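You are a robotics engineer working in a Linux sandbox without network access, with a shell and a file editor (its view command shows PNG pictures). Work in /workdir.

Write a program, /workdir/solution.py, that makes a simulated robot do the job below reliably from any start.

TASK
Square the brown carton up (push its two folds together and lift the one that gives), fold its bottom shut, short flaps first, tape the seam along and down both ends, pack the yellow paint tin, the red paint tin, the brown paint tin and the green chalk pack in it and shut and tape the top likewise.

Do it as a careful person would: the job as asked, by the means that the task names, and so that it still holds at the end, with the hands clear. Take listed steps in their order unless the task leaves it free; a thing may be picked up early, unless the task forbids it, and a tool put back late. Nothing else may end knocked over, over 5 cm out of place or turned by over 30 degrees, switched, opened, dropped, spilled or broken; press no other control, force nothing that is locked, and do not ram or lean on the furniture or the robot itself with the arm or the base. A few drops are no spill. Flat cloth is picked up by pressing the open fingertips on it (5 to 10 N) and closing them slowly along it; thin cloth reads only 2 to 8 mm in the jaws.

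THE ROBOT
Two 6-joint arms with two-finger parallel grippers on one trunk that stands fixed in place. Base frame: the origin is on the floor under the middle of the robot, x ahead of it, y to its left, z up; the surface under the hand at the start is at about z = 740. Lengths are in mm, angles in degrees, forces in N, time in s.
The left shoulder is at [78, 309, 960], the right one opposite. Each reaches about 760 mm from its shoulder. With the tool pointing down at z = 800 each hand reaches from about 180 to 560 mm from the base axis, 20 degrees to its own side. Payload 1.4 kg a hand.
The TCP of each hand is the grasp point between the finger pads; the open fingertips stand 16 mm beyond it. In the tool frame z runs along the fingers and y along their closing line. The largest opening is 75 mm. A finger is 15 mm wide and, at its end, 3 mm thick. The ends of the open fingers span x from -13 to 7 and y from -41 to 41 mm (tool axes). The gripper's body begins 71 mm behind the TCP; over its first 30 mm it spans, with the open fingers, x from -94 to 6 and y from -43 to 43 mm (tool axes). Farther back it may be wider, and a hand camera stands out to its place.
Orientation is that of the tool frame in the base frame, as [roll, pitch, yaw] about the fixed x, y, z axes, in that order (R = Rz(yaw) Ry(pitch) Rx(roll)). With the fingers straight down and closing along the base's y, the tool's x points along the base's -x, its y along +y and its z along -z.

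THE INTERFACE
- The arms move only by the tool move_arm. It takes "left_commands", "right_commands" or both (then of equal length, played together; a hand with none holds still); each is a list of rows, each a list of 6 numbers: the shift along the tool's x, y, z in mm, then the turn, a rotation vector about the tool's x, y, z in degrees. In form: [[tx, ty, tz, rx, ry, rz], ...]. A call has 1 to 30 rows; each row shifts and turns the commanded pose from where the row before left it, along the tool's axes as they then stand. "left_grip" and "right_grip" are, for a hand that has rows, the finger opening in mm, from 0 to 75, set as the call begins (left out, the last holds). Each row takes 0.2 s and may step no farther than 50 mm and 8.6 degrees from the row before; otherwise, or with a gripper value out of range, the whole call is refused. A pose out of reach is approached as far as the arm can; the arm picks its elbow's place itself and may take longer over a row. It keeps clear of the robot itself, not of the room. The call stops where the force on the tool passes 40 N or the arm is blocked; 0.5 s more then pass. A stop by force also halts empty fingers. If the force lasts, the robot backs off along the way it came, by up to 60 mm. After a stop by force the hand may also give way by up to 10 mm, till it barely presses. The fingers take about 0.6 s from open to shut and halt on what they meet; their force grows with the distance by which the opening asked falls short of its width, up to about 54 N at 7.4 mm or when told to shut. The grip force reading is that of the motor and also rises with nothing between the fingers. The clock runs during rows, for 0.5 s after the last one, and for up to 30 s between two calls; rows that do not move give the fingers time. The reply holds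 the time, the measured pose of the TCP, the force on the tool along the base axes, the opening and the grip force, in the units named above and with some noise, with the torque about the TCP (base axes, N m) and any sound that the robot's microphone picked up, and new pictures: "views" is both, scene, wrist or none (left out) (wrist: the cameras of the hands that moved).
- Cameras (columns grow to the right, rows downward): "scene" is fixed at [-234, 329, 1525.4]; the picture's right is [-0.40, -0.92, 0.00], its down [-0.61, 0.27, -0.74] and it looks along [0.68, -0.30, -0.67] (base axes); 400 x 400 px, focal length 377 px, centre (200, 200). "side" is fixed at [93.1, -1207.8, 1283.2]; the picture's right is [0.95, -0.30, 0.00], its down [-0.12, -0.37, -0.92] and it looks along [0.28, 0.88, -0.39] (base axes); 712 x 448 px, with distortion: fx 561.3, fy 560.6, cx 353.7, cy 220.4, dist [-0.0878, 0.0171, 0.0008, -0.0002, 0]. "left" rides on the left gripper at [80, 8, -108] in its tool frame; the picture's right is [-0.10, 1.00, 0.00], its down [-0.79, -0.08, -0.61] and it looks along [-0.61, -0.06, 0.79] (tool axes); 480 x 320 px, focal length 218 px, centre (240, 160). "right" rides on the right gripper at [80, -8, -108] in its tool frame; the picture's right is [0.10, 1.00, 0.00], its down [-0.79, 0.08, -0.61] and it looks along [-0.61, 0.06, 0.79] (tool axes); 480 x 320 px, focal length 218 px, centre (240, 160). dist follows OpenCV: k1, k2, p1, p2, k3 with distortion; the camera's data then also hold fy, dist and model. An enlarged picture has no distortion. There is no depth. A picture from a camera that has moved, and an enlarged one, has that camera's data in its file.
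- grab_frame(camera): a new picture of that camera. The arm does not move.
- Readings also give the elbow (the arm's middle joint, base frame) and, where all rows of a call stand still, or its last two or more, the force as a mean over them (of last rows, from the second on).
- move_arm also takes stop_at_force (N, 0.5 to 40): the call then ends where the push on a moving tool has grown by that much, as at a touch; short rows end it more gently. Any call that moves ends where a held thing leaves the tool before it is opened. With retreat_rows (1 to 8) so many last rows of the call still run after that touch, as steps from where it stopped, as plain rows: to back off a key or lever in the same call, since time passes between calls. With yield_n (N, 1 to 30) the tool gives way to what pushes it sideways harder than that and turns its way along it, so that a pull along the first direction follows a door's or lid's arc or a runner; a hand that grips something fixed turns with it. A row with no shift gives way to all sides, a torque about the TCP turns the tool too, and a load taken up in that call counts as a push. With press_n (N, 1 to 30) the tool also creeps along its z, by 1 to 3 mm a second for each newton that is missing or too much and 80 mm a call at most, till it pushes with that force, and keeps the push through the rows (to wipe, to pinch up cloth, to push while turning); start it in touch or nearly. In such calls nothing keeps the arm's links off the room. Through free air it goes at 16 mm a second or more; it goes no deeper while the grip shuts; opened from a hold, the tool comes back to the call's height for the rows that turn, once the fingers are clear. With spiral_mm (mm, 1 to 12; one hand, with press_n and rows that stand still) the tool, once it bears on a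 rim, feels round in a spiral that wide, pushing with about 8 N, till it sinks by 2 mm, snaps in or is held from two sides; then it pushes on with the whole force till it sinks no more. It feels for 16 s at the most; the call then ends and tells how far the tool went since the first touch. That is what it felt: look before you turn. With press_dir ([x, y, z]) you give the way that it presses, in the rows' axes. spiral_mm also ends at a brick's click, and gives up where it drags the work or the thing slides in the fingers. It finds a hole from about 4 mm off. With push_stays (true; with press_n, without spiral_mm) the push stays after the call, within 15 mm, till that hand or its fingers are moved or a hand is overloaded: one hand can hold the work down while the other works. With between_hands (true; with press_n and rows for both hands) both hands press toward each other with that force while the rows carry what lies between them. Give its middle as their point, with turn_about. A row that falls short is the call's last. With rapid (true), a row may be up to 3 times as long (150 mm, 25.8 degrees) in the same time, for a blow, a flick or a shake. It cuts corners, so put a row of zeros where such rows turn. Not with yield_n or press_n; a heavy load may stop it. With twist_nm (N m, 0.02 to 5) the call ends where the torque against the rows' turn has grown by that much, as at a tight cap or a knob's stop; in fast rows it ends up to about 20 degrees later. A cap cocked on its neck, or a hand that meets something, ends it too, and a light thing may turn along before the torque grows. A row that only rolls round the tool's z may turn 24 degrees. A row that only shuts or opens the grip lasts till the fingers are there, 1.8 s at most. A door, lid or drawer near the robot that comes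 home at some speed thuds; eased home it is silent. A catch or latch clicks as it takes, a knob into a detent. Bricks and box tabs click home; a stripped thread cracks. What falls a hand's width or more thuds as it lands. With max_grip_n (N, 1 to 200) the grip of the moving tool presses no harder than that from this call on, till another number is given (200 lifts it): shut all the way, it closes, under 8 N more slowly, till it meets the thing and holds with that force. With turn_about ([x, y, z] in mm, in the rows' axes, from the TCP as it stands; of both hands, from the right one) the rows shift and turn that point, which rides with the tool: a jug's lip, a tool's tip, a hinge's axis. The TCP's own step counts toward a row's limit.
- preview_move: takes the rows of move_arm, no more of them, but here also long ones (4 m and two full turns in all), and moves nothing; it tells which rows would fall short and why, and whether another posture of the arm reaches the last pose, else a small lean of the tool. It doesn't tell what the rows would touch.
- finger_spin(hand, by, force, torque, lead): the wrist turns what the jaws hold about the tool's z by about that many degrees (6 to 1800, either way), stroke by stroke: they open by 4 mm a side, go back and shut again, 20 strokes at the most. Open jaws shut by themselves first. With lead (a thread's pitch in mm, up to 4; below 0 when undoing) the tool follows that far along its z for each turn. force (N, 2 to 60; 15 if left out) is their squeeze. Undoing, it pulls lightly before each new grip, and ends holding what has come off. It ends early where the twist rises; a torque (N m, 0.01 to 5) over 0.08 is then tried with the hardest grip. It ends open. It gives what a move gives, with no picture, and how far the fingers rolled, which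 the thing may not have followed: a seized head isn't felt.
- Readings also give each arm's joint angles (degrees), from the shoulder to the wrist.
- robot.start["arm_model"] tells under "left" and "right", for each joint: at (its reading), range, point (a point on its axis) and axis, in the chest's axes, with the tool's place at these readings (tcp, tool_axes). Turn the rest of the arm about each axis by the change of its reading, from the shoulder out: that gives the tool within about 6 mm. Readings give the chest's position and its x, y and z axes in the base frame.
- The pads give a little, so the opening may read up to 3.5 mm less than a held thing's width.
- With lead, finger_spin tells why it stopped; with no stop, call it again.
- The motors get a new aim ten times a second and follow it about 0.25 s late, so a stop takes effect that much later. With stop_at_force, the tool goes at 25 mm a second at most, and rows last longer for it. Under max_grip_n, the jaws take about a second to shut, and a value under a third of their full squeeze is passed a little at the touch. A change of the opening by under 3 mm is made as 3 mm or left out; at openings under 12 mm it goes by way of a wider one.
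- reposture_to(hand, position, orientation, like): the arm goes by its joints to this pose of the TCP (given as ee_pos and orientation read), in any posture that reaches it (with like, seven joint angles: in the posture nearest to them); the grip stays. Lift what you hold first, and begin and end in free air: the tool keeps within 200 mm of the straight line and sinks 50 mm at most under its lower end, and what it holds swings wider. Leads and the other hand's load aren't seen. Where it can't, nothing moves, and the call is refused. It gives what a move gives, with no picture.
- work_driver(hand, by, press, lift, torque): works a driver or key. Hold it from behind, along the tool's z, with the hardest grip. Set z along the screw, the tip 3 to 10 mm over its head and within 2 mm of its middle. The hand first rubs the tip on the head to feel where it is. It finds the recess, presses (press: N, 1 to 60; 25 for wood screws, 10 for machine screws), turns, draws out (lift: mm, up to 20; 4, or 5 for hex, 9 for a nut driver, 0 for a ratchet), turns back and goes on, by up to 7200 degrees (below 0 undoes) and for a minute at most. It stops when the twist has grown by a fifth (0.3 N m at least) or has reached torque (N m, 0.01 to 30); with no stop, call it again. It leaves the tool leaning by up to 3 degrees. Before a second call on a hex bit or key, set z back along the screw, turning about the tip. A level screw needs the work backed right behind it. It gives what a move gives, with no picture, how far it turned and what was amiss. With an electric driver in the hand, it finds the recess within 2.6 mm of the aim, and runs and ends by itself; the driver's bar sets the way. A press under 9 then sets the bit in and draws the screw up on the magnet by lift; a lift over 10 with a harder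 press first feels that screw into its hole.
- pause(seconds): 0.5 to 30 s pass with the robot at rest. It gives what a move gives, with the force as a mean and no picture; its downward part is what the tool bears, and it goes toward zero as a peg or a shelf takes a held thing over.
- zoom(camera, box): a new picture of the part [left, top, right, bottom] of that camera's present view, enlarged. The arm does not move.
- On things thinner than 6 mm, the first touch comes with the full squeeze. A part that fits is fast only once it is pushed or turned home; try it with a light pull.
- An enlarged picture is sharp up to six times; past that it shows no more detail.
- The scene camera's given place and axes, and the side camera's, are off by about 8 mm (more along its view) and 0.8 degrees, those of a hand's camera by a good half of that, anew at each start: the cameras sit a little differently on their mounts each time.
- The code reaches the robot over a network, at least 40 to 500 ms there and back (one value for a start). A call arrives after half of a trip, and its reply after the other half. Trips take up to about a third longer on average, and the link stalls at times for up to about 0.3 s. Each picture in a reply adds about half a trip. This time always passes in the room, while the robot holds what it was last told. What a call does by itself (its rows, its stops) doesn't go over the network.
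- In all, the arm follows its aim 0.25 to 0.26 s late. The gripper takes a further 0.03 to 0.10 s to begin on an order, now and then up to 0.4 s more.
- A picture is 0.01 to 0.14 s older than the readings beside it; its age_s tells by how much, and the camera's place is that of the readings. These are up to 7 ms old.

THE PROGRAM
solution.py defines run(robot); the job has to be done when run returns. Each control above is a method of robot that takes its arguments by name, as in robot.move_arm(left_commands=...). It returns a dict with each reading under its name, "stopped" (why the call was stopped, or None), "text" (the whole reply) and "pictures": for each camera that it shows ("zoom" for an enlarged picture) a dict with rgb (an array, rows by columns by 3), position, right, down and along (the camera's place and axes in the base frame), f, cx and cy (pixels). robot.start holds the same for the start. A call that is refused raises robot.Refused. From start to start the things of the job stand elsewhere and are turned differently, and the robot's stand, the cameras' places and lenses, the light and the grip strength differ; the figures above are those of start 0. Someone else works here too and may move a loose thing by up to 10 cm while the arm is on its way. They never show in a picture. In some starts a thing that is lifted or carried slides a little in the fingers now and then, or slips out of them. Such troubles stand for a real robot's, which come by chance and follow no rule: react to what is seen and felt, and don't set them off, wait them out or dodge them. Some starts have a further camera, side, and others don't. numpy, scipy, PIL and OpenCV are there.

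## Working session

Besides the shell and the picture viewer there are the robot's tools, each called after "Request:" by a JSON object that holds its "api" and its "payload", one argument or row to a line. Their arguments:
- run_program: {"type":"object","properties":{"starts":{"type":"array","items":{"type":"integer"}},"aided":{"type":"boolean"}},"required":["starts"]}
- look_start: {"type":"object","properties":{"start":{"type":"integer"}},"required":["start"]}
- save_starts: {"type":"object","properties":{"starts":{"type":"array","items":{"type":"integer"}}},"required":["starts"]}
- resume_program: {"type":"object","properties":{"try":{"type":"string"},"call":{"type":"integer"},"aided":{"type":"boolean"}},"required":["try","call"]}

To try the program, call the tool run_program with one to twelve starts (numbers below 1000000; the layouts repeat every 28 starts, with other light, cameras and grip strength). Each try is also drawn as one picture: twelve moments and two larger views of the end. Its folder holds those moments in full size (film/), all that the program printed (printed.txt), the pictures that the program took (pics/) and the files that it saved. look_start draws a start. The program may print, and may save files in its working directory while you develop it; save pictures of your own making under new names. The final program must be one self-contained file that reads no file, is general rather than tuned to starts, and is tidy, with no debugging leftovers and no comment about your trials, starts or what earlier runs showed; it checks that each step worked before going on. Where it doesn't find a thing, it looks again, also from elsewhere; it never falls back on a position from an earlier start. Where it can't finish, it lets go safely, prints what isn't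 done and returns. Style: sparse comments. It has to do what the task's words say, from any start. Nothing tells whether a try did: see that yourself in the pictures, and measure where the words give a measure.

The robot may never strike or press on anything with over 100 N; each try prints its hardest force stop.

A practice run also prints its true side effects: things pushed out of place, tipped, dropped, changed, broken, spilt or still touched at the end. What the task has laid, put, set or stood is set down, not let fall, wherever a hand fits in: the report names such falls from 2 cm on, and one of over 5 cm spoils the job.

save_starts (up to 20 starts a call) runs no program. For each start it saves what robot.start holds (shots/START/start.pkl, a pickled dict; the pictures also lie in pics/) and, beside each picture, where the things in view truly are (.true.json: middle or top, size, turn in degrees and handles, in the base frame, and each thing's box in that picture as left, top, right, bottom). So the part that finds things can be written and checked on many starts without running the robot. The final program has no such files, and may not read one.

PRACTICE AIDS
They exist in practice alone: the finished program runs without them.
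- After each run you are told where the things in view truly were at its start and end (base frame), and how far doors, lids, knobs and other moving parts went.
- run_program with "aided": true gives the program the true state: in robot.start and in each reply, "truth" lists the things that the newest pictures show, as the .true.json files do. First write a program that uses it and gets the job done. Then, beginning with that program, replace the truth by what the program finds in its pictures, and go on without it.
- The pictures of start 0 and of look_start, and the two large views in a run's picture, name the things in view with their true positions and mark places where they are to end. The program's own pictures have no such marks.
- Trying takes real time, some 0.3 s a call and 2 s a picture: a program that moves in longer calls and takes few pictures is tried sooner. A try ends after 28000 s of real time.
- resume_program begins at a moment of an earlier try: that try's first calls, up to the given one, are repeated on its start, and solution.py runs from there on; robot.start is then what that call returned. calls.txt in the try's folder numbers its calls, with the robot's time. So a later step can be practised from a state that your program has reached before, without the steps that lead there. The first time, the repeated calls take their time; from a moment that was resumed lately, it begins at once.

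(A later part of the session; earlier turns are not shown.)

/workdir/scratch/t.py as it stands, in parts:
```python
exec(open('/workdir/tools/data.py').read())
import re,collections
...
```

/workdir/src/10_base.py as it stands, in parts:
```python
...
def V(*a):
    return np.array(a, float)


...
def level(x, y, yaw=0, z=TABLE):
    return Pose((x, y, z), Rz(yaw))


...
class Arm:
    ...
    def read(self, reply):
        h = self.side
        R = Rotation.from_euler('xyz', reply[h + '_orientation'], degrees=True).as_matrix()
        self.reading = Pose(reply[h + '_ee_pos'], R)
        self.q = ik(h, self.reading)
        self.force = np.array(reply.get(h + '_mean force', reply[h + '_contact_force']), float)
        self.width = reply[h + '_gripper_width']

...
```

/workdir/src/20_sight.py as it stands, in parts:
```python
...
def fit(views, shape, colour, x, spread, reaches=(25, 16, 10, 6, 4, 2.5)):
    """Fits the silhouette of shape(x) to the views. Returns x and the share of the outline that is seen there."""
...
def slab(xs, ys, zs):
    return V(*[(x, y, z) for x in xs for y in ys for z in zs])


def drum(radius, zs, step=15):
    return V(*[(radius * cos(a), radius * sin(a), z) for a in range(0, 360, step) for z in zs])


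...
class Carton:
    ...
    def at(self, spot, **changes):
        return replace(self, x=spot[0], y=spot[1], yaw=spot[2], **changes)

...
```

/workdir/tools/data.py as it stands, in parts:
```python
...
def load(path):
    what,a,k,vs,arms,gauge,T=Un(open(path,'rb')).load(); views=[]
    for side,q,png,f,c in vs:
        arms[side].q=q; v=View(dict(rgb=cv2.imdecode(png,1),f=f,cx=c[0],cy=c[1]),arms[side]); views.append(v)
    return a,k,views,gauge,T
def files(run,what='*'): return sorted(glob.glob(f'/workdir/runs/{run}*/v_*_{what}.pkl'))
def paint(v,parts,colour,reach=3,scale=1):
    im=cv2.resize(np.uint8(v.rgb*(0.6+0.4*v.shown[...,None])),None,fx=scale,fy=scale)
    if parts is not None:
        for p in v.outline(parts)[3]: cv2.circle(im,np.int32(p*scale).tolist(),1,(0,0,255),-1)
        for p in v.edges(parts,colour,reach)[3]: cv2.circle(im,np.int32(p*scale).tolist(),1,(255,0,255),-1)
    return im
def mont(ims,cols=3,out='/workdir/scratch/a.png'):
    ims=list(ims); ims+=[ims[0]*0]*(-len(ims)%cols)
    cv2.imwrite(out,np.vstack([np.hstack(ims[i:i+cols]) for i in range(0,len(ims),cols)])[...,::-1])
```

View /workdir/scratch/a.png

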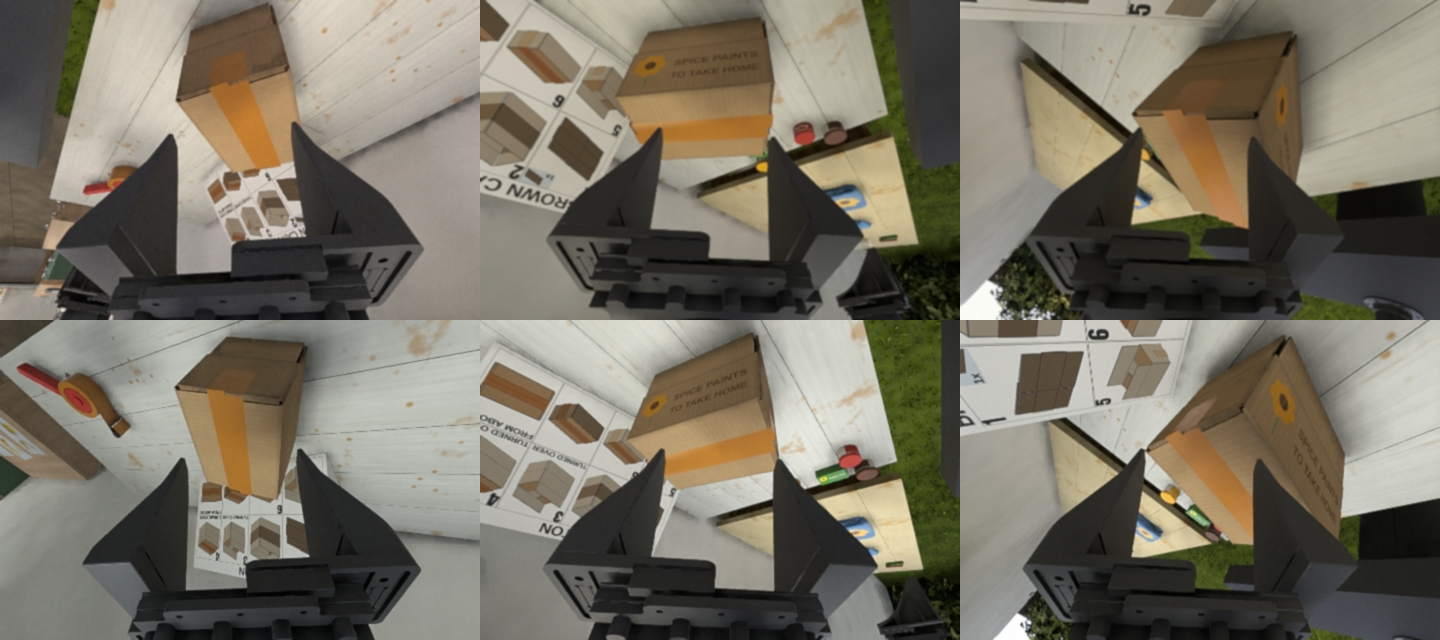

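```bash
cd /workdir; awk '$1>=900' runs/108_start0/log.txt | cut -c1-200; echo; awk '$1>=1010 && $1<=1084' runs/108_start0/trace.txt | cut -c1-150
```

```text
902 look [371 -33 -56.8 r0 s91 U-1,2,3,0 L90,90,90,90] 0.84 | true [367.2 -32.6 792. ] y-58.4 t90 s88
902 station short_flaps_room [405   0 -96] 9.84 -84.51
902 drag [370.7 -32.8 -56.8] [405.   0. -96.] (0 103.50) ((45 210) (55 150)) [11.5 19.1]
919 look [406 2 -100.3 r0 s92 U0,3,-1,1 L90,90,90,90] 0.74 | true [405.4   1.8 792. ] y-98.4 t90 s88
925 look [406 2 -100.1 r0 s92 U0,2,-1,1 L90,90,90,90] 0.78 | true [405.4   1.8 792. ] y-98.4 t90 s88
925 station short_flaps_room [405  30 -96] 10.00 10
928 pinch left 2.70
946 short right [  9.5  15.7  22.6  33.2  42.7  59.1  80.9 106.7 123.3 141.2 151.  153.9] 8.21
957 look [406 1 -101.8 r0 s92 U-0,74,-2,1 L90,90,90,90] 0.81 | true [405.9   0.3 792. ] y-99.4 t90 s88 rt=75
957 station short_flaps_room [405  30 -96] 10.00 10
960 pinch right 2.70
977 short left [  6.8  13.6  21.2  28.6  40.9  60.3  81.6  99.5 120.5 148.2 154.7] 5.87
988 look [406 4 -103.5 r0 s92 U0,75,-2,74 L90,90,90,90] 0.79 | true [405.9   3.3 792. ] y-101.4 t90 s88 lt=74 rt=75
988 == 12 fold the top's long flaps t1806 real 1153 cpu 53
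988 station long_flaps_room [ 465 -270  -79] 8.09 -51.99
988 drag [ 405.8    3.9 -103.5] [400. -80. -56.] (0 103.50) ((45 195) (45 165)) [ 9.8 11.2]
1007 look [408 -81 -55.1 r0 s91 U-0,75,1,74 L90,90,90,90] 0.76 | true [404.7 -80.8 792. ] y-55.4 t90 s88 lt=74 rt=75
1007 station long_flaps_room [ 465 -270  -79] 8.56 -30.22
1007 drag [407.8 -81.1 -55.1] [ 465. -270.  -79.] (0 103.50) ((45 195) (35 150)) [10.8  8.6]
1025 look [465 -268 -78.5 r0 s92 U-0,76,1,74 L90,90,90,90] 0.85 | true [ 463.6 -268.7  792. ] y-77.4 t90 s88 lt=74 rt=75
1025 station long_flaps_room [ 480 -270  -79] 7.85 7.87
1035 pinch left 2.70
1049 look [466 -268 -80.0 r0 s92 U-0,77,24,75 L90,90,90,90] 0.66 | true [ 465.1 -268.2  792. ] y-79.4 t90 s88 ft=39 lt=87 rt=84
1055 look [466 -268 -79.7 r0 s93 U-0,77,14,75 L90,90,90,90] 0.69 | true [ 465.1 -268.2  792. ] y-79.4 t90 s88 ft=39 lt=87 rt=84
1055 TROUBLE the flap does not stay folded fold_long_flaps fold
1065 look [466 -268 -79.9 r0 s92 U-0,77,10,75 L90,90,90,90] 0.66 | true [ 465.1 -268.2  792. ] y-79.4 t90 s88 ft=39 lt=87 rt=84
1071 look [466 -267 -79.5 r0 s93 U-0,77,12,75 L90,90,90,90] 0.67 | true [ 465.1 -268.2  792. ] y-79.4 t90 s88 ft=39 lt=87 rt=84
1071 station long_flaps_room [ 480 -270  -79] 7.58 7.58
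1082 pinch left 0.00
1082 TROUBLE the flap is not between the fingers fold_long_flaps fold crease_long_flap pinch_flap check_pinch
1096 look [465 -268 -80.0 r0 s93 U0,77,40,76 L90,90,90,90] 0.68 | true [ 465.1 -268.2  792. ] y-79.4 t90 s88 ft=38 lt=87 rt=84
1102 look [466 -267 -79.6 r0 s93 U-0,78,15,75 L90,90,90,90] 0.69 | true [ 465.1 -268.2  792. ] y-79.4 t90 s88 ft=38 lt=87 rt=84
1102 station long_flaps_room [ 480 -270  -79] 7.65 7.65
1113 pinch left 0.00
1113 TROUBLE the flap is not between the fingers fold_long_flaps fold crease_long_flap pinch_flap check_pinch
1127 look [466 -268 -79.9 r0 s92 U-0,78,23,75 L90,90,90,90] 0.68 | true [ 465.1 -268.2  792.5] y-79.4 t90 s88 ft=38 lt=87 rt=84
1133 look [466 -267 -79.4 r0 s93 U-0,78,17,75 L90,90,90,90] 0.67 | true [ 465.1 -268.2  792.5] y-79.4 t90 s88 ft=38 lt=87 rt=84
1133 station long_flaps_room [ 480 -270  -79] 7.65 7.65
1144 pinch left 0.00
1144 TROUBLE the flap is not between the fingers fold_long_flaps fold crease_long_flap pinch_flap check_pinch
1152 FAILED (, line 1800, in do , line 1657, in fold_long_flaps , line 1611, in fold , line 1666, in crease_long_flap , line 1360, in pinch_flap , line 1365, in check_pinch) Trouble('the flap is not b

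1010 l tip [334.   27.2 780.1] err [3.1 3.1 0. ] rot [-0.3  0.2  0.6] F [0. 0. 0.] [-0.5 -1.6 -2.1] w 0.0
1010 r tip [ 477.4 -188.2  773.8] err [-2.8  1.2 -4. ] rot [ 0.3  0.7 -0. ] F [0. 0. 0.] [ 4.3 -1.1  0.1] w 0.0
1011 l tip [330.   24.1 779.4] err [-0.9 -0.  -0.7] rot [ 0.1  0.1 -0.3] F [0. 0. 0.] [ 0.1  0.4 -1.4] w 0.0
1011 r tip [ 479.2 -190.6  774.7] err [-1.  -1.2 -3.1] rot [ 0.2  0.2 -0.1] F [0. 0. 0.] [-1.   0.5 -2. ] w 0.0
1012 r tip [ 480.4 -188.7  779.2] err [0.2 0.8 1.4] rot [ 0.2 -0.2 -0. ] F [0. 0. 0.] [-2.7  1.  -1. ] w 0.0
1013 l tip [341.5   4.8 782.7] err [-1.4 -2.1  2.7] rot [-0.1 -0.3 -0.8] F [0. 0. 0.] [-3.2  2.9  2.5] w 0.0
1013 r tip [ 468.  -170.6  779.6] err [-0.3  1.6  1.8] rot [ 0.2 -0.1  0.3] F [0. 0. 0.] [ 6.4 -2.1 -2.3] w 0.0
1014 l tip [344.1   4.1 781.6] err [-1.1  0.5  1.5] rot [ 0.2 -0.1 -0.5] F [ 4.6 -6.6  0. ] [-6.6 10.2  5.9] w 0.0
1014 r tip [ 461.8 -166.7  779.8] err [-4.2  2.2  2. ] rot [0.6 0.7 0.7] F [-4.6  6.6  0. ] [ 7.3 -7.5 -1.2] w 0.0
1015 l tip [ 440.7 -167.8  781.4] err [-1.4 -0.6  1.3] rot [ 0.  -0.2  0. ] F [ 1.5 -7.9  0. ] [-10.4  14.6   0.5] w 0.0
1015 r tip [ 483.6 -369.9  779.5] err [0.9 3.9 1.7] rot [0.9 0.4 0.3] F [-1.5  7.9  0. ] [-0.6 -2.   0.8] w 0.0
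1016 l tip [ 438.1 -162.1  776.7] err [-3.3  2.2 -3.4] rot [ 0.2  0.6 -0.2] F [0. 0. 0.] [-6.2  4.4  0.2] w 0.0
1016 r tip [ 484.5 -379.7  778.1] err [ 1.3 -2.9  0.3] rot [ 0.1 -0.  -0.3] F [0. 0. 0.] [-6.3  6.3  1. ] w 0.0
1017 l tip [ 439.2 -139.4  777.7] err [ 2.   3.3 -2.3] rot [0.1 0.9 0.2] F [0. 0. 0.] [ 4.8 -3.5 -1.8] w 0.0
1017 r tip [ 489.3 -401.2  779. ] err [ 1.8 -2.8  1.2] rot [ 0.   0.  -0.5] F [0. 0. 0.] [-5.7  5.4  1. ] w 0.0
1018 l tip [ 304.   403.2 1019. ] err [ 1.2  3.2 -5.3] rot [-1.   0.1  0.3] F [0. 0. 0.] [6.3 1.2 3.7] w 74.8
1019 r tip [ 303.7 -399.8 1018.9] err [ 1.   0.2 -5.3] rot [ 0.6 -0.2  0.2] F [0. 0. 0.] [ 1.2 -1.7 -0.8] w 75.1
1020 l tip [ 373.6 -136.8 1042.1] err [-1.6  2.9  4.5] rot [-0.5 -0.1 -0.4] F [0. 0. 0.] [-5.8  5.6 -3.6] w 74.8
1022 l tip [ 304.6  405.7 1022.1] err [ 1.9  5.7 -2.2] rot [-1.   0.1  0.2] F [0. 0. 0.] [1.8 1.5 1.3] w 74.8
1023 r tip [ 347.9 -358.2 1036. ] err [ 2.5 -1.1 -1.1] rot [ 0.6 -0.  -0.2] F [0. 0. 0.] [ 2.5 -0.9  1.5] w 75.1
1025 r tip [ 304.6 -401.8 1023. ] err [ 1.8 -1.8 -1.2] rot [ 0.6  0.1 -0.4] F [0. 0. 0.] [-3.5  1.7 -2.3] w 75.1
1026 r tip [ 430.5 -272.1  929.3] err [2.3 3.7 1. ] rot [ 0.7 -0.   0.3] F [0. 0. 0.] [ 0.  -0.8  1.8] w 75.1
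1027 r tip [ 430.6 -273.4  904.4] err [2.5 2.4 0.8] rot [0.8 0.  0.3] F [0. 0. 0.] [-5.  -0.2 -1.3] w 75.1
1028 r tip [ 430.  -276.4  903.9] err [ 1.9 -0.6  0.4] rot [-0.  -0.  -0.2] F [0. 0. 0.] [ 4.9 -0.6  1.9] w 75.1
1029 r tip [ 426.3 -275.5  899.7] err [-1.8  0.3 -3.8] rot [-0.1  0.5 -0. ] F [0. 0. 0.] [ 4.9  0.3 -0.3] w 75.1
1030 r tip [ 426.1 -277.7  901.8] err [-2.1 -1.9 -1.8] rot [-0.   0.4 -0.2] F [0. 0. 0.] [ 0.8  0.7 -1.6] w 75.1
1031 r tip [ 427.8 -275.5  904. ] err [-0.3  0.3  0.5] rot [-0.  -0.1 -0. ] F [0. 0. 0.] [ 3.2 -0.8 -2.5] w 75.1
1032 r tip [ 428.5 -273.   838.5] err [ 0.5  2.8 -1.4] rot [0.3 0.2 0.3] F [ 0.  0. -4.] [ 0.8 -1.   4.4] w 74.8
1033 l tip [ 508.2 -136.2  906.1] err [-2.8 -2.1  3.4] rot [-0.8 -0.2 -0.5] F [0. 0. 0.] [-1.8  1.9  2.1] w 44.8
1034 l tip [ 519.  -183.2  901.7] err [-1.9 -0.5  5.1] rot [-0.7 -0.2 -0.7] F [0. 0. 0.] [-7.1  6.   1.9] w 44.8
1035 l tip [ 521.1 -183.4  901.5] err [ 0.2 -0.7  5. ] rot [-0.7 -0.2  0.1] F [0. 0. 0.] [-2.7  2.7  1.1] w 2.7
1036 l tip [ 480.5 -192.7  885.8] err [-4.9 -2.8  3.9] rot [-0.8  1.  -0.8] F [ 0.  0. -3.] [0.2 0.9 5.4] w 2.7
1037 r tip [ 431.5 -279.3  935.2] err [ 3.3 -3.5  2. ] rot [ 0.4  0.1 -0.8] F [0. 0. 0.] [4.4 0.8 1.8] w 75.1
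1038 l tip [ 461.1 -196.9  850. ] err [-9.3 -4.  -1.7] rot [-0.2  0.9 -1.5] F [ 0.  0. -3.] [-5.9  6.6  9.5] w 2.4
1039 l tip [ 484.9 -189.7  888.4] err [-1.8 -0.1  5.2] rot [-1.1 -0.8 -0.6] F [0. 0. 0.] [-1.2 -0.6  0.1] w 2.4
1040 l tip [ 487.8 -187.6  887.3] err [1.  2.  4.1] rot [-0.9 -0.6 -0.4] F [0. 0. 0.] [-1.9  0.8 -1.5] w 20.5
1041 l tip [ 476.4 -136.9  887.3] err [ 3.5  5.  -0.4] rot [-0.3  0.5  0.5] F [0. 0. 0.] [ 5.1 -2.9 -3. ] w 20.5
1042 l tip [ 304.   403.9 1020.5] err [ 1.2  3.9 -3.8] rot [-1.   0.1  0.2] F [0. 0. 0.] [-2.5 -2.6 -5.9] w 74.5
1043 r tip [ 304.8 -401.8 1020.7] err [ 2.  -1.8 -3.5] rot [ 0.5 -0.3 -0.8] F [0. 0. 0.] [-2.3  1.5 -5. ] w 75.1
1044 l tip [ 374.  -137.1 1043.7] err [-1.5  0.9  6.1] rot [-0.6 -0.  -0.5] F [0. 0. 0.] [-3.9  4.  -2.2] w 74.5
1046 l tip [ 306.4  404.1 1020. ] err [ 3.6  4.1 -4.2] rot [-1.   0.3  0.2] F [0. 0. 0.] [6.2 2.9 4.6] w 74.5
1047 r tip [ 347.5 -355.9 1036.2] err [ 1.7 -0.5 -0.9] rot [ 0.6  0.1 -0. ] F [0. 0. 0.] [ 3.1 -1.5  2.8] w 75.1
1049 r tip [ 304.8 -403.3 1023.3] err [ 2.  -3.3 -0.9] rot [ 0.7  0.1 -0.4] F [0. 0. 0.] [-3.7  1.7 -3.9] w 75.1
1050 l tip [ 327.9 -187.2 1043.3] err [-0.9  0.8  5.8] rot [-0.9  0.1 -0.5] F [0. 0. 0.] [-3.   5.1 -2.7] w 74.5
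1052 l tip [ 304.7  402.7 1021. ] err [ 2.   2.7 -3.3] rot [-0.8  0.1  0.5] F [0. 0. 0.] [2.8 0.  1.3] w 74.5
1053 r tip [ 320.8 -273.3 1038.6] err [ 3.4 -2.1  1.5] rot [ 0.7 -0.1  0.3] F [0. 0. 0.] [2.2 1.1 2.4] w 75.1
1055 r tip [ 305.7 -402.8 1022.7] err [ 2.9 -2.8 -1.5] rot [ 0.8  0.1 -0.7] F [0. 0. 0.] [-4.3  2.8 -4.5] w 75.1
1056 l tip [ 304.6  404.7 1017.1] err [ 0.   2.  -3.7] rot [-0.8  0.1  0.3] F [0. 0. 0.] [-1.3 -1.5  0.2] w 74.5
1057 l tip [ 304.5  404.7 1017.1] err [-0.1  2.  -3.7] rot [-0.8  0.1  0.4] F [0. 0. 0.] [-0.3 -0.9  1.5] w 74.5
1058 r tip [ 308.4 -406.  1021. ] err [ 2.6 -2.9 -2. ] rot [ 0.7  0.1 -0.6] F [0. 0. 0.] [-2.5  2.6 -3.3] w 75.1
1059 r tip [ 308.4 -406.1 1021.1] err [ 2.6 -3.  -1.9] rot [ 0.7  0.1 -0.7] F [0. 0. 0.] [-3.   2.  -2.9] w 75.1
1060 l tip [ 373.7 -137.3 1044. ] err [-2.4  0.1  6.4] rot [-0.7 -0.3 -0.6] F [0. 0. 0.] [-7.1  6.8 -5.1] w 74.5
1062 l tip [ 302.8  399.9 1019.6] err [ 0.  -0.1 -4.7] rot [-0.7  0.1  0.5] F [0. 0. 0.] [ 3.4 -0.1  2.5] w 74.5
1063 r tip [ 349.3 -354.2 1035.7] err [ 2.9  0.7 -1.4] rot [ 0.9  0.1 -0.2] F [0. 0. 0.] [ 2.8 -1.7  3.3] w 75.1
1065 r tip [ 304.9 -402.6 1021.9] err [ 2.1 -2.6 -2.3] rot [ 0.7  0.1 -0.1] F [0. 0. 0.] [-2.3  2.  -2.7] w 75.1
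1066 l tip [ 328.8 -184.3 1041.7] err [-0.7  3.2  4.1] rot [-0.6  0.1 -0.4] F [0. 0. 0.] [-3.7  6.4 -3.8] w 74.5
1068 l tip [ 305.1  402.3 1022.7] err [ 2.3  2.3 -1.5] rot [-0.9  0.2  0.4] F [0. 0. 0.] [3.9 1.9 2.3] w 74.5
1069 r tip [ 323.5 -271.  1035.9] err [ 5.5 -0.3 -1.1] rot [ 0.9 -0.1  0.3] F [0. 0. 0.] [3.3 1.2 3.8] w 75.1
1071 r tip [ 306.3 -404.7 1022.2] err [ 3.5 -4.7 -2. ] rot [ 0.6  0.  -0.9] F [0. 0. 0.] [0.7 0.1 0.7] w 75.1
1072 r tip [ 431.6 -270.7  928. ] err [ 2.6  3.2 -0.3] rot [0.8 0.1 0.2] F [0. 0. 0.] [-0.9  0.   1.1] w 75.1
1073 r tip [ 432.5 -272.7  903.1] err [ 3.6  1.3 -0.4] rot [ 0.7 -0.1 -0.1] F [0. 0. 0.] [-7.8 -1.  -1.8] w 75.1
1074 r tip [ 431.2 -274.1  902.3] err [ 2.3 -0.2 -1.2] rot [0.1 0.  0. ] F [0. 0. 0.] [ 4.2 -0.2  1. ] w 75.1
1075 r tip [ 427.6 -273.9  903.3] err [-1.2  0.  -0.2] rot [0.1 0.2 0. ] F [0. 0. 0.] [ 4.  -1.8  0.2] w 75.1
1076 r tip [ 427.9 -275.4  903.6] err [-0.9 -1.5  0.1] rot [-0.1  0.2 -0.1] F [0. 0. 0.] [-1.2 -0.3 -1.5] w 75.1
1077 r tip [ 428.  -274.2  903.9] err [-0.8 -0.3  0.3] rot [0.  0.1 0. ] F [0. 0. 0.] [-0.6  0.4 -1.9] w 75.1
1078 r tip [ 429.9 -274.   904. ] err [ 1.1 -0.1  0.5] rot [ 0.  -0.3 -0. ] F [0. 0. 0.] [1.5 0.4 0.4] w 75.1
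1079 r tip [ 425.5 -274.   836.4] err [-3.2 -0.  -3.4] rot [-0.2  0.6  0.1] F [ 0.  0. -4.] [ 1.2 -1.3  4. ] w 74.8
1080 l tip [ 515.2 -132.4  909.3] err [1.  0.8 6.7] rot [-0.8 -0.3 -0.1] F [0. 0. 0.] [-4.5  2.2  2. ] w 44.6
1081 l tip [ 521.4 -182.7  903.3] err [-1.8 -0.8  6.8] rot [-0.9 -0.3 -0.3] F [0. 0. 0.] [-8.9  7.1  2.1] w 44.6
1082 l tip [ 522.5 -183.3  903.7] err [-0.7 -1.3  7.1] rot [-0.8 -0.3 -0.2] F [0. 0. 0.] [-3.7  3.6  1.1] w 0.0
1083 l tip [ 523.4 -184.4  909.7] err [ 0.9 -1.1  6. ] rot [-1.  -0.4  0. ] F [0. 0. 0.] [ 1.7 -1.3 -0.6] w 0.0
1084 l tip [ 523.1 -184.6  909.4] err [ 0.6 -1.3  5.7] rot [-1.  -0.2  0. ] F [0. 0. 0.] [ 1.4 -0.9 -0.6] w 11.9
```

View /workdir/runs/108_start0/film.png

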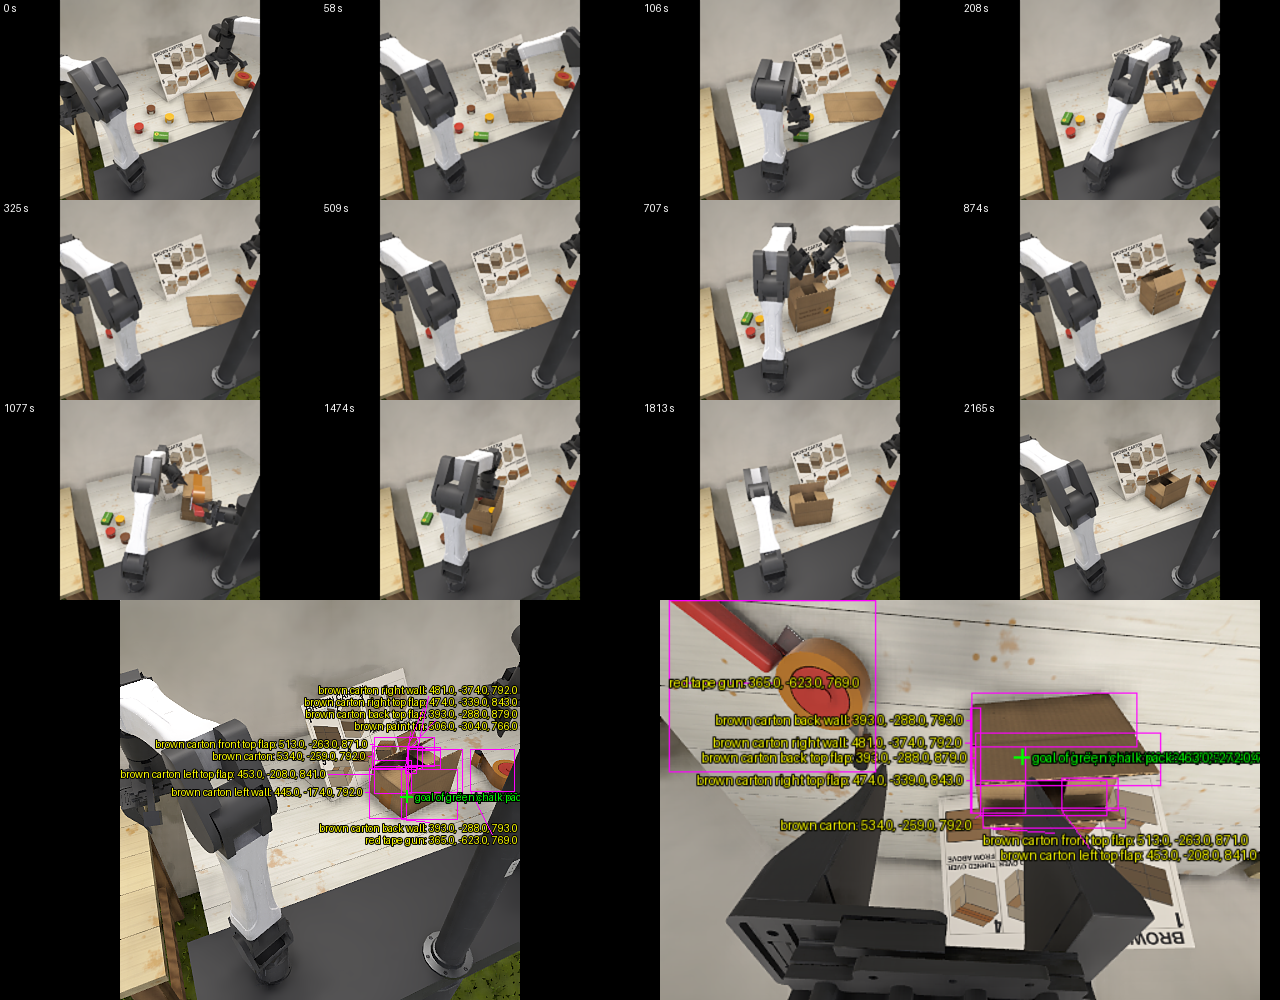

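```bash
cd /workdir; cat > scratch/t1.py <<'E'
exec(open('/workdir/tools/data.py').read())
a,k,views,g,T=load('/workdir/runs/108_start0/v_1055_look.pkl')
c=a[0]; print(c,k['guesses'])
good=replace(c,upper=(0,84,39,87))
ims=[paint(v,good.parts,'card',3,1.5) for v in views]
mont(ims,2)
E
python3 scratch/t1.py
```

```text
Carton(x=np.float64(465.8315697893772), y=np.float64(-267.7910501196471), yaw=np.float64(-79.6510860709281), roll=0, shear=np.float64(92.50927685403121), upper=(np.float64(-0.1006477858362543), np.float64(76.60026033260931), np.float64(13.591486472818572), np.float64(74.50561192549706)), lower=(np.float64(90.0000008936223), np.float64(90.0), np.float64(90.0), np.float64(90.0))) [Carton(x=np.float64(465.20066059131807), y=np.float64(-268.26924311151447), yaw=np.float64(-78.49756860567996), roll=0, shear=np.float64(92.15592747438208), upper=(np.float64(-0.10603820412296974), np.float64(75.93195303605773), 40, np.float64(74.12172523095447)), lower=(np.float64(90.0000008936223), np.float64(90.0), np.float64(90.0), np.float64(90.0))), Carton(x=np.float64(465.20066059131807), y=np.float64(-268.26924311151447), yaw=np.float64(-78.49756860567996), roll=0, shear=np.float64(92.15592747438208), upper=(np.float64(-0.10603820412296974), np.float64(75.93195303605773), np.float64(1.0467843552810496), np.float64(74.12172523095447)), lower=(np.float64(90.0000008936223), np.float64(90.0), np.float64(90.0), np.float64(90.0)))]
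```

View /workdir/scratch/a.png

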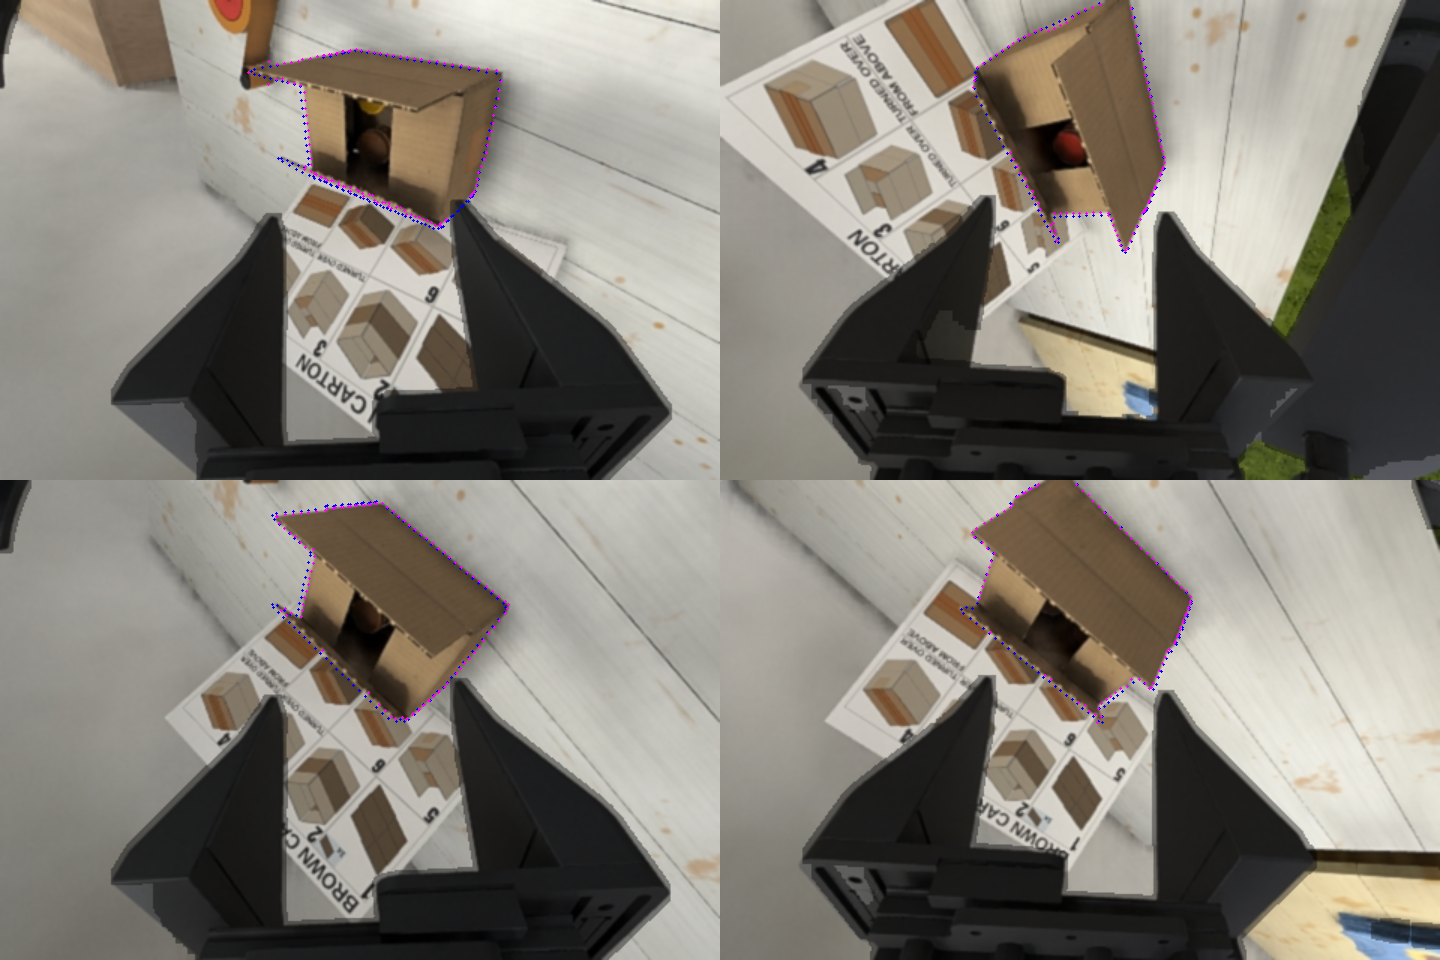

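```bash
cd /workdir; cat > scratch/t2.py <<'E'
exec(open('/workdir/tools/data.py').read())
def one(views,guess,mode):
    def carton(x): return guess.at(x, shear=x[3], upper=tuple(x[4:8]), lower=tuple(x[8:]))
    flat = guess.shear < 5
    spread = [30, 30, 10, 0.01 if flat else 12 if guess.shear < 60 else 3] + [0.01 if flat or abs(a - 90) < 0.1 else 8 for a in guess.upper]
    spread += [0.01 if flat or abs(a - 90) < 0.1 else 3 for a in guess.lower]
    x = np.r_[guess.spot, guess.shear, guess.upper, guess.lower]
    sh=lambda x: carton(x).parts
    if mode==0: return fit(views,sh,'card',x,spread)
    if mode==1: return fit(views,sh,'card',x,spread,(8,6,4,2.5))
    if mode==2:
        y=fit(views,lambda y: guess.at(y).parts,'card',x[:3],spread[:3],(25,16,10))[0]; x[:3]=y
        return fit(views,sh,'card',x,spread,(8,6,4,2.5))
for f in files(sys.argv[1],'look'):
    a,k,views,g,T=load(f); r=[one(views,k['guesses'][0],m) for m in range(3)]
    s=[x[1] for x in r]; d=[np.abs(r[0][0]-x[0])[:8].max() for x in r[1:]]
    if max(d)>4 or min(s)<0.7:
        print(f[14:],V(*s)*100)
        for x in r: print('     ',x[0][:8])
E
(python3 scratch/t2.py 108_start0 > scratch/o0.txt &  python3 scratch/t2.py 108_start1 > scratch/o1.txt; wait); cat scratch/o0.txt scratch/o1.txt
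```

```text
108_start0/v_0683_look.pkl [62.7 62.7 62.7]
      [394.7 120.3 -90.8  89.6  90.   90.   90.   90. ]
      [394.7 120.3 -90.9  89.6  90.   90.   90.   90. ]
      [394.7 120.3 -90.9  89.6  90.   90.   90.   90. ]
108_start0/v_0689_look.pkl [61.3 61.  61. ]
      [395.2 121.9 -91.8  88.8  90.   90.   90.   90. ]
      [395.2 121.9 -91.8  88.8  90.   90.   90.   90. ]
      [395.2 121.9 -91.8  88.8  90.   90.   90.   90. ]
108_start0/v_0706_look.pkl [63.7 64.  63.7]
      [394.4 116.2 -95.5  88.1  90.   90.   90.   90. ]
      [394.4 116.1 -95.5  88.1  90.   90.   90.   90. ]
      [394.1 116.3 -95.7  88.3  90.   90.   90.   90. ]
108_start0/v_0712_look.pkl [64.1 64.4 64.1]
      [394.5 115.9 -95.3  88.1  90.   90.   90.   90. ]
      [394.5 116.  -95.4  88.1  90.   90.   90.   90. ]
      [394.5 115.9 -95.4  88.1  90.   90.   90.   90. ]
108_start0/v_1049_look.pkl [65.7 74.3 74.3]
      [ 465.9 -267.9  -80.    92.4   -0.2   76.6   23.8   74.5]
      [ 465.  -268.3  -79.9   92.3    0.7   76.1   40.6   75.7]
      [ 465.  -268.3  -79.9   92.3    0.7   76.1   40.6   75.8]
108_start0/v_1055_look.pkl [67.6 72.4 72.6]
      [ 465.9 -267.8  -79.6   92.5   -0.2   76.6   16.4   74.5]
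      [ 465.6 -268.   -79.6   92.3    0.    76.1   41.3   78.3]
      [ 465.6 -268.   -79.6   92.3   -0.    76.1   41.3   77.6]
108_start0/v_1065_look.pkl [66.4 66.4 66.4]
      [ 466.1 -267.9  -79.9   92.4   -0.1   77.2   10.1   74.8]
      [ 466.1 -267.9  -79.9   92.4   -0.1   77.2   10.2   74.8]
      [ 466.1 -267.9  -79.9   92.4   -0.1   77.2   10.1   74.8]
108_start0/v_1071_look.pkl [66.9 66.9 66.9]
      [ 466.1 -267.1  -79.5   92.6   -0.2   77.3   12.4   74.8]
      [ 466.1 -267.1  -79.5   92.6   -0.2   77.3   12.5   74.8]
      [ 466.1 -267.1  -79.5   92.6   -0.2   77.3   12.5   74.8]
108_start0/v_1096_look.pkl [66.7 69.8 69. ]
      [ 466.1 -267.8  -80.    92.5   -0.3   77.8   23.8   75.1]
      [ 465.5 -268.1  -80.    92.5    0.3   77.3   40.3   75.9]
      [ 465.5 -268.1  -80.    92.5    0.3   77.3   40.3   76. ]
108_start0/v_1102_look.pkl [68.6 69.  69. ]
      [ 466.2 -267.5  -79.6   92.5   -0.1   77.9   15.9   75. ]
      [ 465.9 -267.6  -79.6   92.3    0.    77.3   40.9   78.2]
      [ 465.9 -267.6  -79.6   92.3    0.    77.3   40.9   78.2]
108_start0/v_1127_look.pkl [67.8 68.3 68.3]
      [ 466.1 -267.7  -79.9   92.4   -0.3   78.4   22.9   75.3]
      [ 465.6 -268.   -79.9   92.3    0.1   77.9   39.6   75.6]
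      [ 465.6 -268.   -79.9   92.3    0.1   77.9   39.6   75.6]
108_start0/v_1133_look.pkl [66.7 68.1 68.3]
      [ 466.1 -267.4  -79.4   92.5   -0.2   78.4   16.7   75.3]
      [ 466.  -267.7  -79.5   92.3   -0.    77.9   40.1   76.2]
      [ 466.  -267.7  -79.5   92.3   -0.    77.9   40.1   76.2]
108_start1/v_0188_look.pkl [98.4  9.  99.2]
      [ 457.6 -128.6  -57.2    2.2    0.     0.    -0.    -0. ]
      [ 439.8 -122.4  -82.     2.2   -0.     0.     0.     0. ]
      [ 457.8 -128.5  -57.1    2.2    0.     0.    -0.    -0. ]
108_start1/v_0208_look.pkl [96.  62.3 95.2]
      [ 463.8 -116.6  -65.2    2.2    0.     0.    -0.    -0. ]
      [ 462.8 -119.1  -66.2    2.2    0.     0.    -0.    -0. ]
      [ 463.9 -116.6  -65.2    2.2    0.     0.    -0.    -0. ]
108_start1/v_0227_look.pkl [93.3 66.4 93.3]
      [ 464.  -116.3  -65.3    2.2    0.     0.    -0.    -0. ]
      [ 463.  -118.4  -66.1    2.2    0.     0.    -0.    -0. ]
      [ 464.  -116.3  -65.2    2.2    0.     0.    -0.    -0. ]
108_start1/v_1009_look.pkl [93.9 12.9 93.3]
      [365.8 -35.8 -87.   87.3  90.   90.   90.   90. ]
      [440.6 -33.2 -89.4  87.2  90.   90.   90.   90. ]
      [365.8 -35.7 -87.   87.3  90.   90.   90.   90. ]
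108_start1/v_1025_look.pkl [ 9.5  5.8 10.5]
      [478.8 -25.  -90.6  87.1  90.   90.   90.   90. ]
      [463.2 -17.6 -81.3  86.8  90.   90.   90.   90. ]
      [478.1 -27.4 -89.7  87.2  90.   90.   90.   90. ]
```

```bash
cd /workdir; awk '$1>=60 && $1<=128' runs/108_start5/log.txt | cut -c1-200; echo; awk '$1>=40 && $1<=220' runs/108_start9/log.txt | cut -c1-170; awk '$1>=138 && $1<=152' runs/108_start9/trace.txt | cut -c1-150
```

```text
64 close gun [ 374.3 -551.8   50. ] [ 370.4 -554.9   49.6  741.7] 0.88 0.87 true [ 368.2 -553.4  769. ] 49.00 0
67 close brown [295.  127.7   0.  741.3] [295.1 126.2  -0.  741.9] 1.00 0.93 true [295.1 128.  759. ] -154.00 0
69 close brown [295.1 126.2  -0.  741.9] [295.2 126.7  -0.  742.1] 1.00 0.94 true [295.1 128.  759. ] -154.00 0
87 close brown [460.  440.   51.2] [461.7 442.4   0.  741. ] 1.00 0.83 true [463.6 438.7 759. ] -102.00 0
89 close yellow [370.7 206.8  -0.  740.9] [371.1 207.    0.  741.5] 1.00 0.91 true [371.2 206.9 759. ] -86.00 0
91 close yellow [371.1 207.    0.  741.5] [370.9 208.3   0.  741.5] 0.88 0.93 true [371.2 206.9 759. ] -86.00 0
111 close yellow [360.  440.   16.7] [359.2 440.4   0.  742.1] 1.00 1.00 true [360.6 437.9 759. ] -69.00 0
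113 close green [590.2 205.8 -93.7 740.5] None 0.83 0.29 true [605.2 219.5 753. ] 178.00 0
113 TROUBLE out of reach make_room clear_table park pick move steer
114   LIMIT left [-16.6  -7.   73.   20.   89.   49.  -88. ]
124 look [525 -20 -91.5 r-90 s2 U0,0,-0,-0 L0,0,0,0] 1.00 | true [525.3 -19.9 746.5] y-91.1 t0 s2
126 close green [590.2 205.8 -93.7 740.5] None 0.84 0.29 true [605.2 219.5 753. ] 178.00 0
126 TROUBLE out of reach make_room clear_table park pick move steer
127   LIMIT left [-16.6  -7.   73.   20.   89.   49.  -88. ]

41 close gun [ 467.3 -506.2   33.8  741.4] [ 469.3 -508.9   32.6  741.8] 1.00 0.88 true [ 469.  -507.9  769. ] 31.00 0
43 close gun [ 469.3 -508.9   32.6  741.8] [ 477.7 -502.5   32.4  740. ] 0.90 0.75 true [ 469.  -507.9  769. ] 31.00 0
52 inhand -0.91
62 close gun [ 374.3 -551.8   50. ] [ 375.  -552.9   49.1  742. ] 0.90 0.84 true [ 372.2 -557.1  769. ] 48.00 0
65 close green [ 305.5   45.5 -172.1  739.1] [ 306.    44.7 -172.3  738.3] 1.00 1.00 true [303.4  45.3 753. ] 7.00 0
67 close green [ 306.    44.7 -172.3  738.3] [ 306.9   45.7 -172.2  737.9] 1.00 1.00 true [303.4  45.3 753. ] 7.00 0
88 close green [420. 400. 170.] [420.1 399.  173.9 736.6] 1.00 1.00 true [414.  399.4 753. ] -7.00 0
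90 close brown [461.1  70.5   0.  739.1] [460.3  70.1  -0.  737.2] 1.00 0.91 true [459.   70.2 759. ] -53.00 0
92 close brown [460.3  70.1  -0.  737.2] [459.7  69.3  -0.  736.4] 0.99 0.88 true [459.   70.2 759. ] -53.00 0
112 close brown [320.  400.   -0.2] [318.8 400.6   0.  739.7] 1.00 0.85 true [313.  398.5 759. ] -53.00 0
114 close red [480.6 172.6   0.  738.5] [478.6 171.2  -0.  736.9] 1.00 0.79 true [477.1 172.5 759. ] 118.00 0
116 close red [478.6 171.2  -0.  736.9] [477.6 170.5   0.  736.4] 1.00 0.73 true [477.1 172.5 759. ] 118.00 0
137 close red [500.  320.   16.8] [497.6 316.2   0.  737.3] 1.00 0.79 true [494.5 317.8 759. ] 135.00 0
139 close yellow [620.6  85.3  -0.  736.9] [606.9  86.4  -0.  739.6] 1.00 0.50 true [618.7  86.1 759. ] 119.00 0
141 close yellow [606.9  86.4  -0.  739.6] [602.5  86.6  -0.  740.2] 0.98 0.56 true [618.7  86.1 759. ] 119.00 0
149 missed yellow 0.00
155 close yellow [630.3  80.5   0.  739.3] [626.7  82.5   0.  737. ] 1.00 0.55 true [628.8  82.3 759. ] 126.00 0
157 close yellow [626.7  82.5   0.  737. ] [609.4  86.7   0.  740.1] 0.82 0.46 true [628.8  82.3 759. ] 126.00 0
165 missed yellow 0.00
171 close yellow [635.8  79.5  -0.  739.3] [631.3  77.3   0.  737.3] 1.00 0.48 true [635.9  79.4 759. ] 124.00 0
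173 close yellow [631.3  77.3   0.  737.3] [614.6  80.9  -0.  740.2] 0.86 0.45 true [635.9  79.4 759. ] 124.00 0
181 missed yellow 0.00
187 close yellow [647.   71.   -0.  739.7] None 1.00 0.35 true [648.   71.6 759. ] 111.00 0
192 close yellow [647.8  70.    0.  738.8] [640.4  72.9   0.  739. ] 1.00 0.36 true [648.   71.6 759. ] 111.00 0
194 close yellow [640.4  72.9   0.  739. ] [624.6  77.5   0.  739.1] 0.85 0.46 true [648.   71.6 759. ] 111.00 0
202 missed yellow 0.00
208 close yellow [650.5  65.7  -0.  739.1] [643.4  69.3   0.  740. ] 1.00 0.36 true [653.1  67.7 759. ] 113.00 0
210 close yellow [643.4  69.3   0.  740. ] [628.1  73.8   0.  739.5] 0.89 0.47 true [653.1  67.7 759. ] 113.00 0
215 missed yellow 0.00
219 TROUBLE the yellow paint tin can not be picked up make_room clear_table park pick
138 l tip [591.9  88.  817.2] err [-0.1 -8.2  5.3] rot [-0.3 -1.  -0.6] F [0. 0. 0.] [-9.8  4.3 -0.4] w 74.8
140 l tip [595.8  85.5 792.3] err [ 1.2 -5.5  8.1] rot [-0.3 -0.8 -0.6] F [0. 0. 0.] [-1.9  1.2  2.1] w 74.8
142 l tip [594.9  84.7 771.8] err [-2.9 -3.7  0.8] rot [-0.   0.2 -0.4] F [0. 0. 0.] [-6.6  3.9  0.2] w 74.8
143 l tip [601.7  89.2 774.1] err [3.9 0.8 3.1] rot [-0.3 -0.4  0.3] F [0. 0. 0.] [-8.8  3.2  1.8] w 74.8
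144 l tip [596.8  88.1 768.7] err [-0.9 -0.3 -2.3] rot [ 0.1  0.1 -0. ] F [0. 0. 0.] [ 4.9 -1.2  0.2] w 74.8
145 l tip [597.6  90.7 769.1] err [-0.2  2.3 -1.9] rot [0.  0.1 0.2] F [0. 0. 0.] [ 6.2 -3.5 -3. ] w 74.8
146 l tip [595.2  88.  768.3] err [-2.6 -0.3 -2.7] rot [ 0.1  0.4 -0.2] F [0. 0. 0.] [-1.7  0.8 -0.8] w 74.8
147 l tip [598.5  90.2 772.5] err [0.7 1.8 1.4] rot [-0.   0.   0.1] F [0. 0. 0.] [ 5.7 -2.6 -1.5] w 74.8
148 l tip [607.1  86.9 767.5] err [2.7 1.  8.6] rot [-0.4 -0.7  0.1] F [0. 0. 0.] [-3.5  0.9  0.5] w 74.8
149 l tip [608.3  86.8 767.9] err [4.  0.9 9. ] rot [-0.3 -0.7  0.1] F [0. 0. 0.] [-9.6  3.7  0.9] w 0.0
150 l tip [607.6  87.1 766.8] err [3.2 1.2 7.9] rot [-0.2 -0.4  0.1] F [0. 0. 0.] [-5.2  2.2  0.9] w 74.4
151 l tip [580.5  98.5 799.8] err [-0.4  3.6 -2.4] rot [0.3 0.6 0.2] F [0. 0. 0.] [ 7.8 -2.6 -1.5] w 74.4
152 l tip [526.4  95.2 927.3] err [-2.3 -3.2 -7.4] rot [ 0.1  0.9 -0.3] F [0. 0. 0.] [ 2.7 -1.7 -1.7] w 74.4
```

```bash
cd /workdir; cat > scratch/t1.py <<'E'
exec(open('/workdir/tools/data.py').read())
ims=[]
for r,n in (('9',139),('9',157),('9',43),('5',113)):
    a,k,views,g,T=load(f'/workdir/runs/108_start{r}/v_{n:04d}_close.pkl'); v=views[0]
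    name=a[0]; x=a[2] if a[2] is not None else a[1]
    parts={'gun':[drum(37, (54, 55)), slab((-190, -64), (-34.5, -14), (15, 43))],'green':[slab((-37.5, 37.5), (-22.5, 22.5), (0, 26))]}.get(name,[drum(24, (3.5, 38))])
    col='red' if name=='gun' else name
    ims+=[paint(v,[level(*x)(p) for p in parts],col,3,1.5), cv2.resize(np.uint8(np.dstack([v.maps[col]*255]*3)),None,fx=1.5,fy=1.5)]
mont(ims[:4],2); mont(ims[4:],2,'/workdir/scratch/b.png')
E
python3 scratch/t1.py
```

```text
(no output)
```

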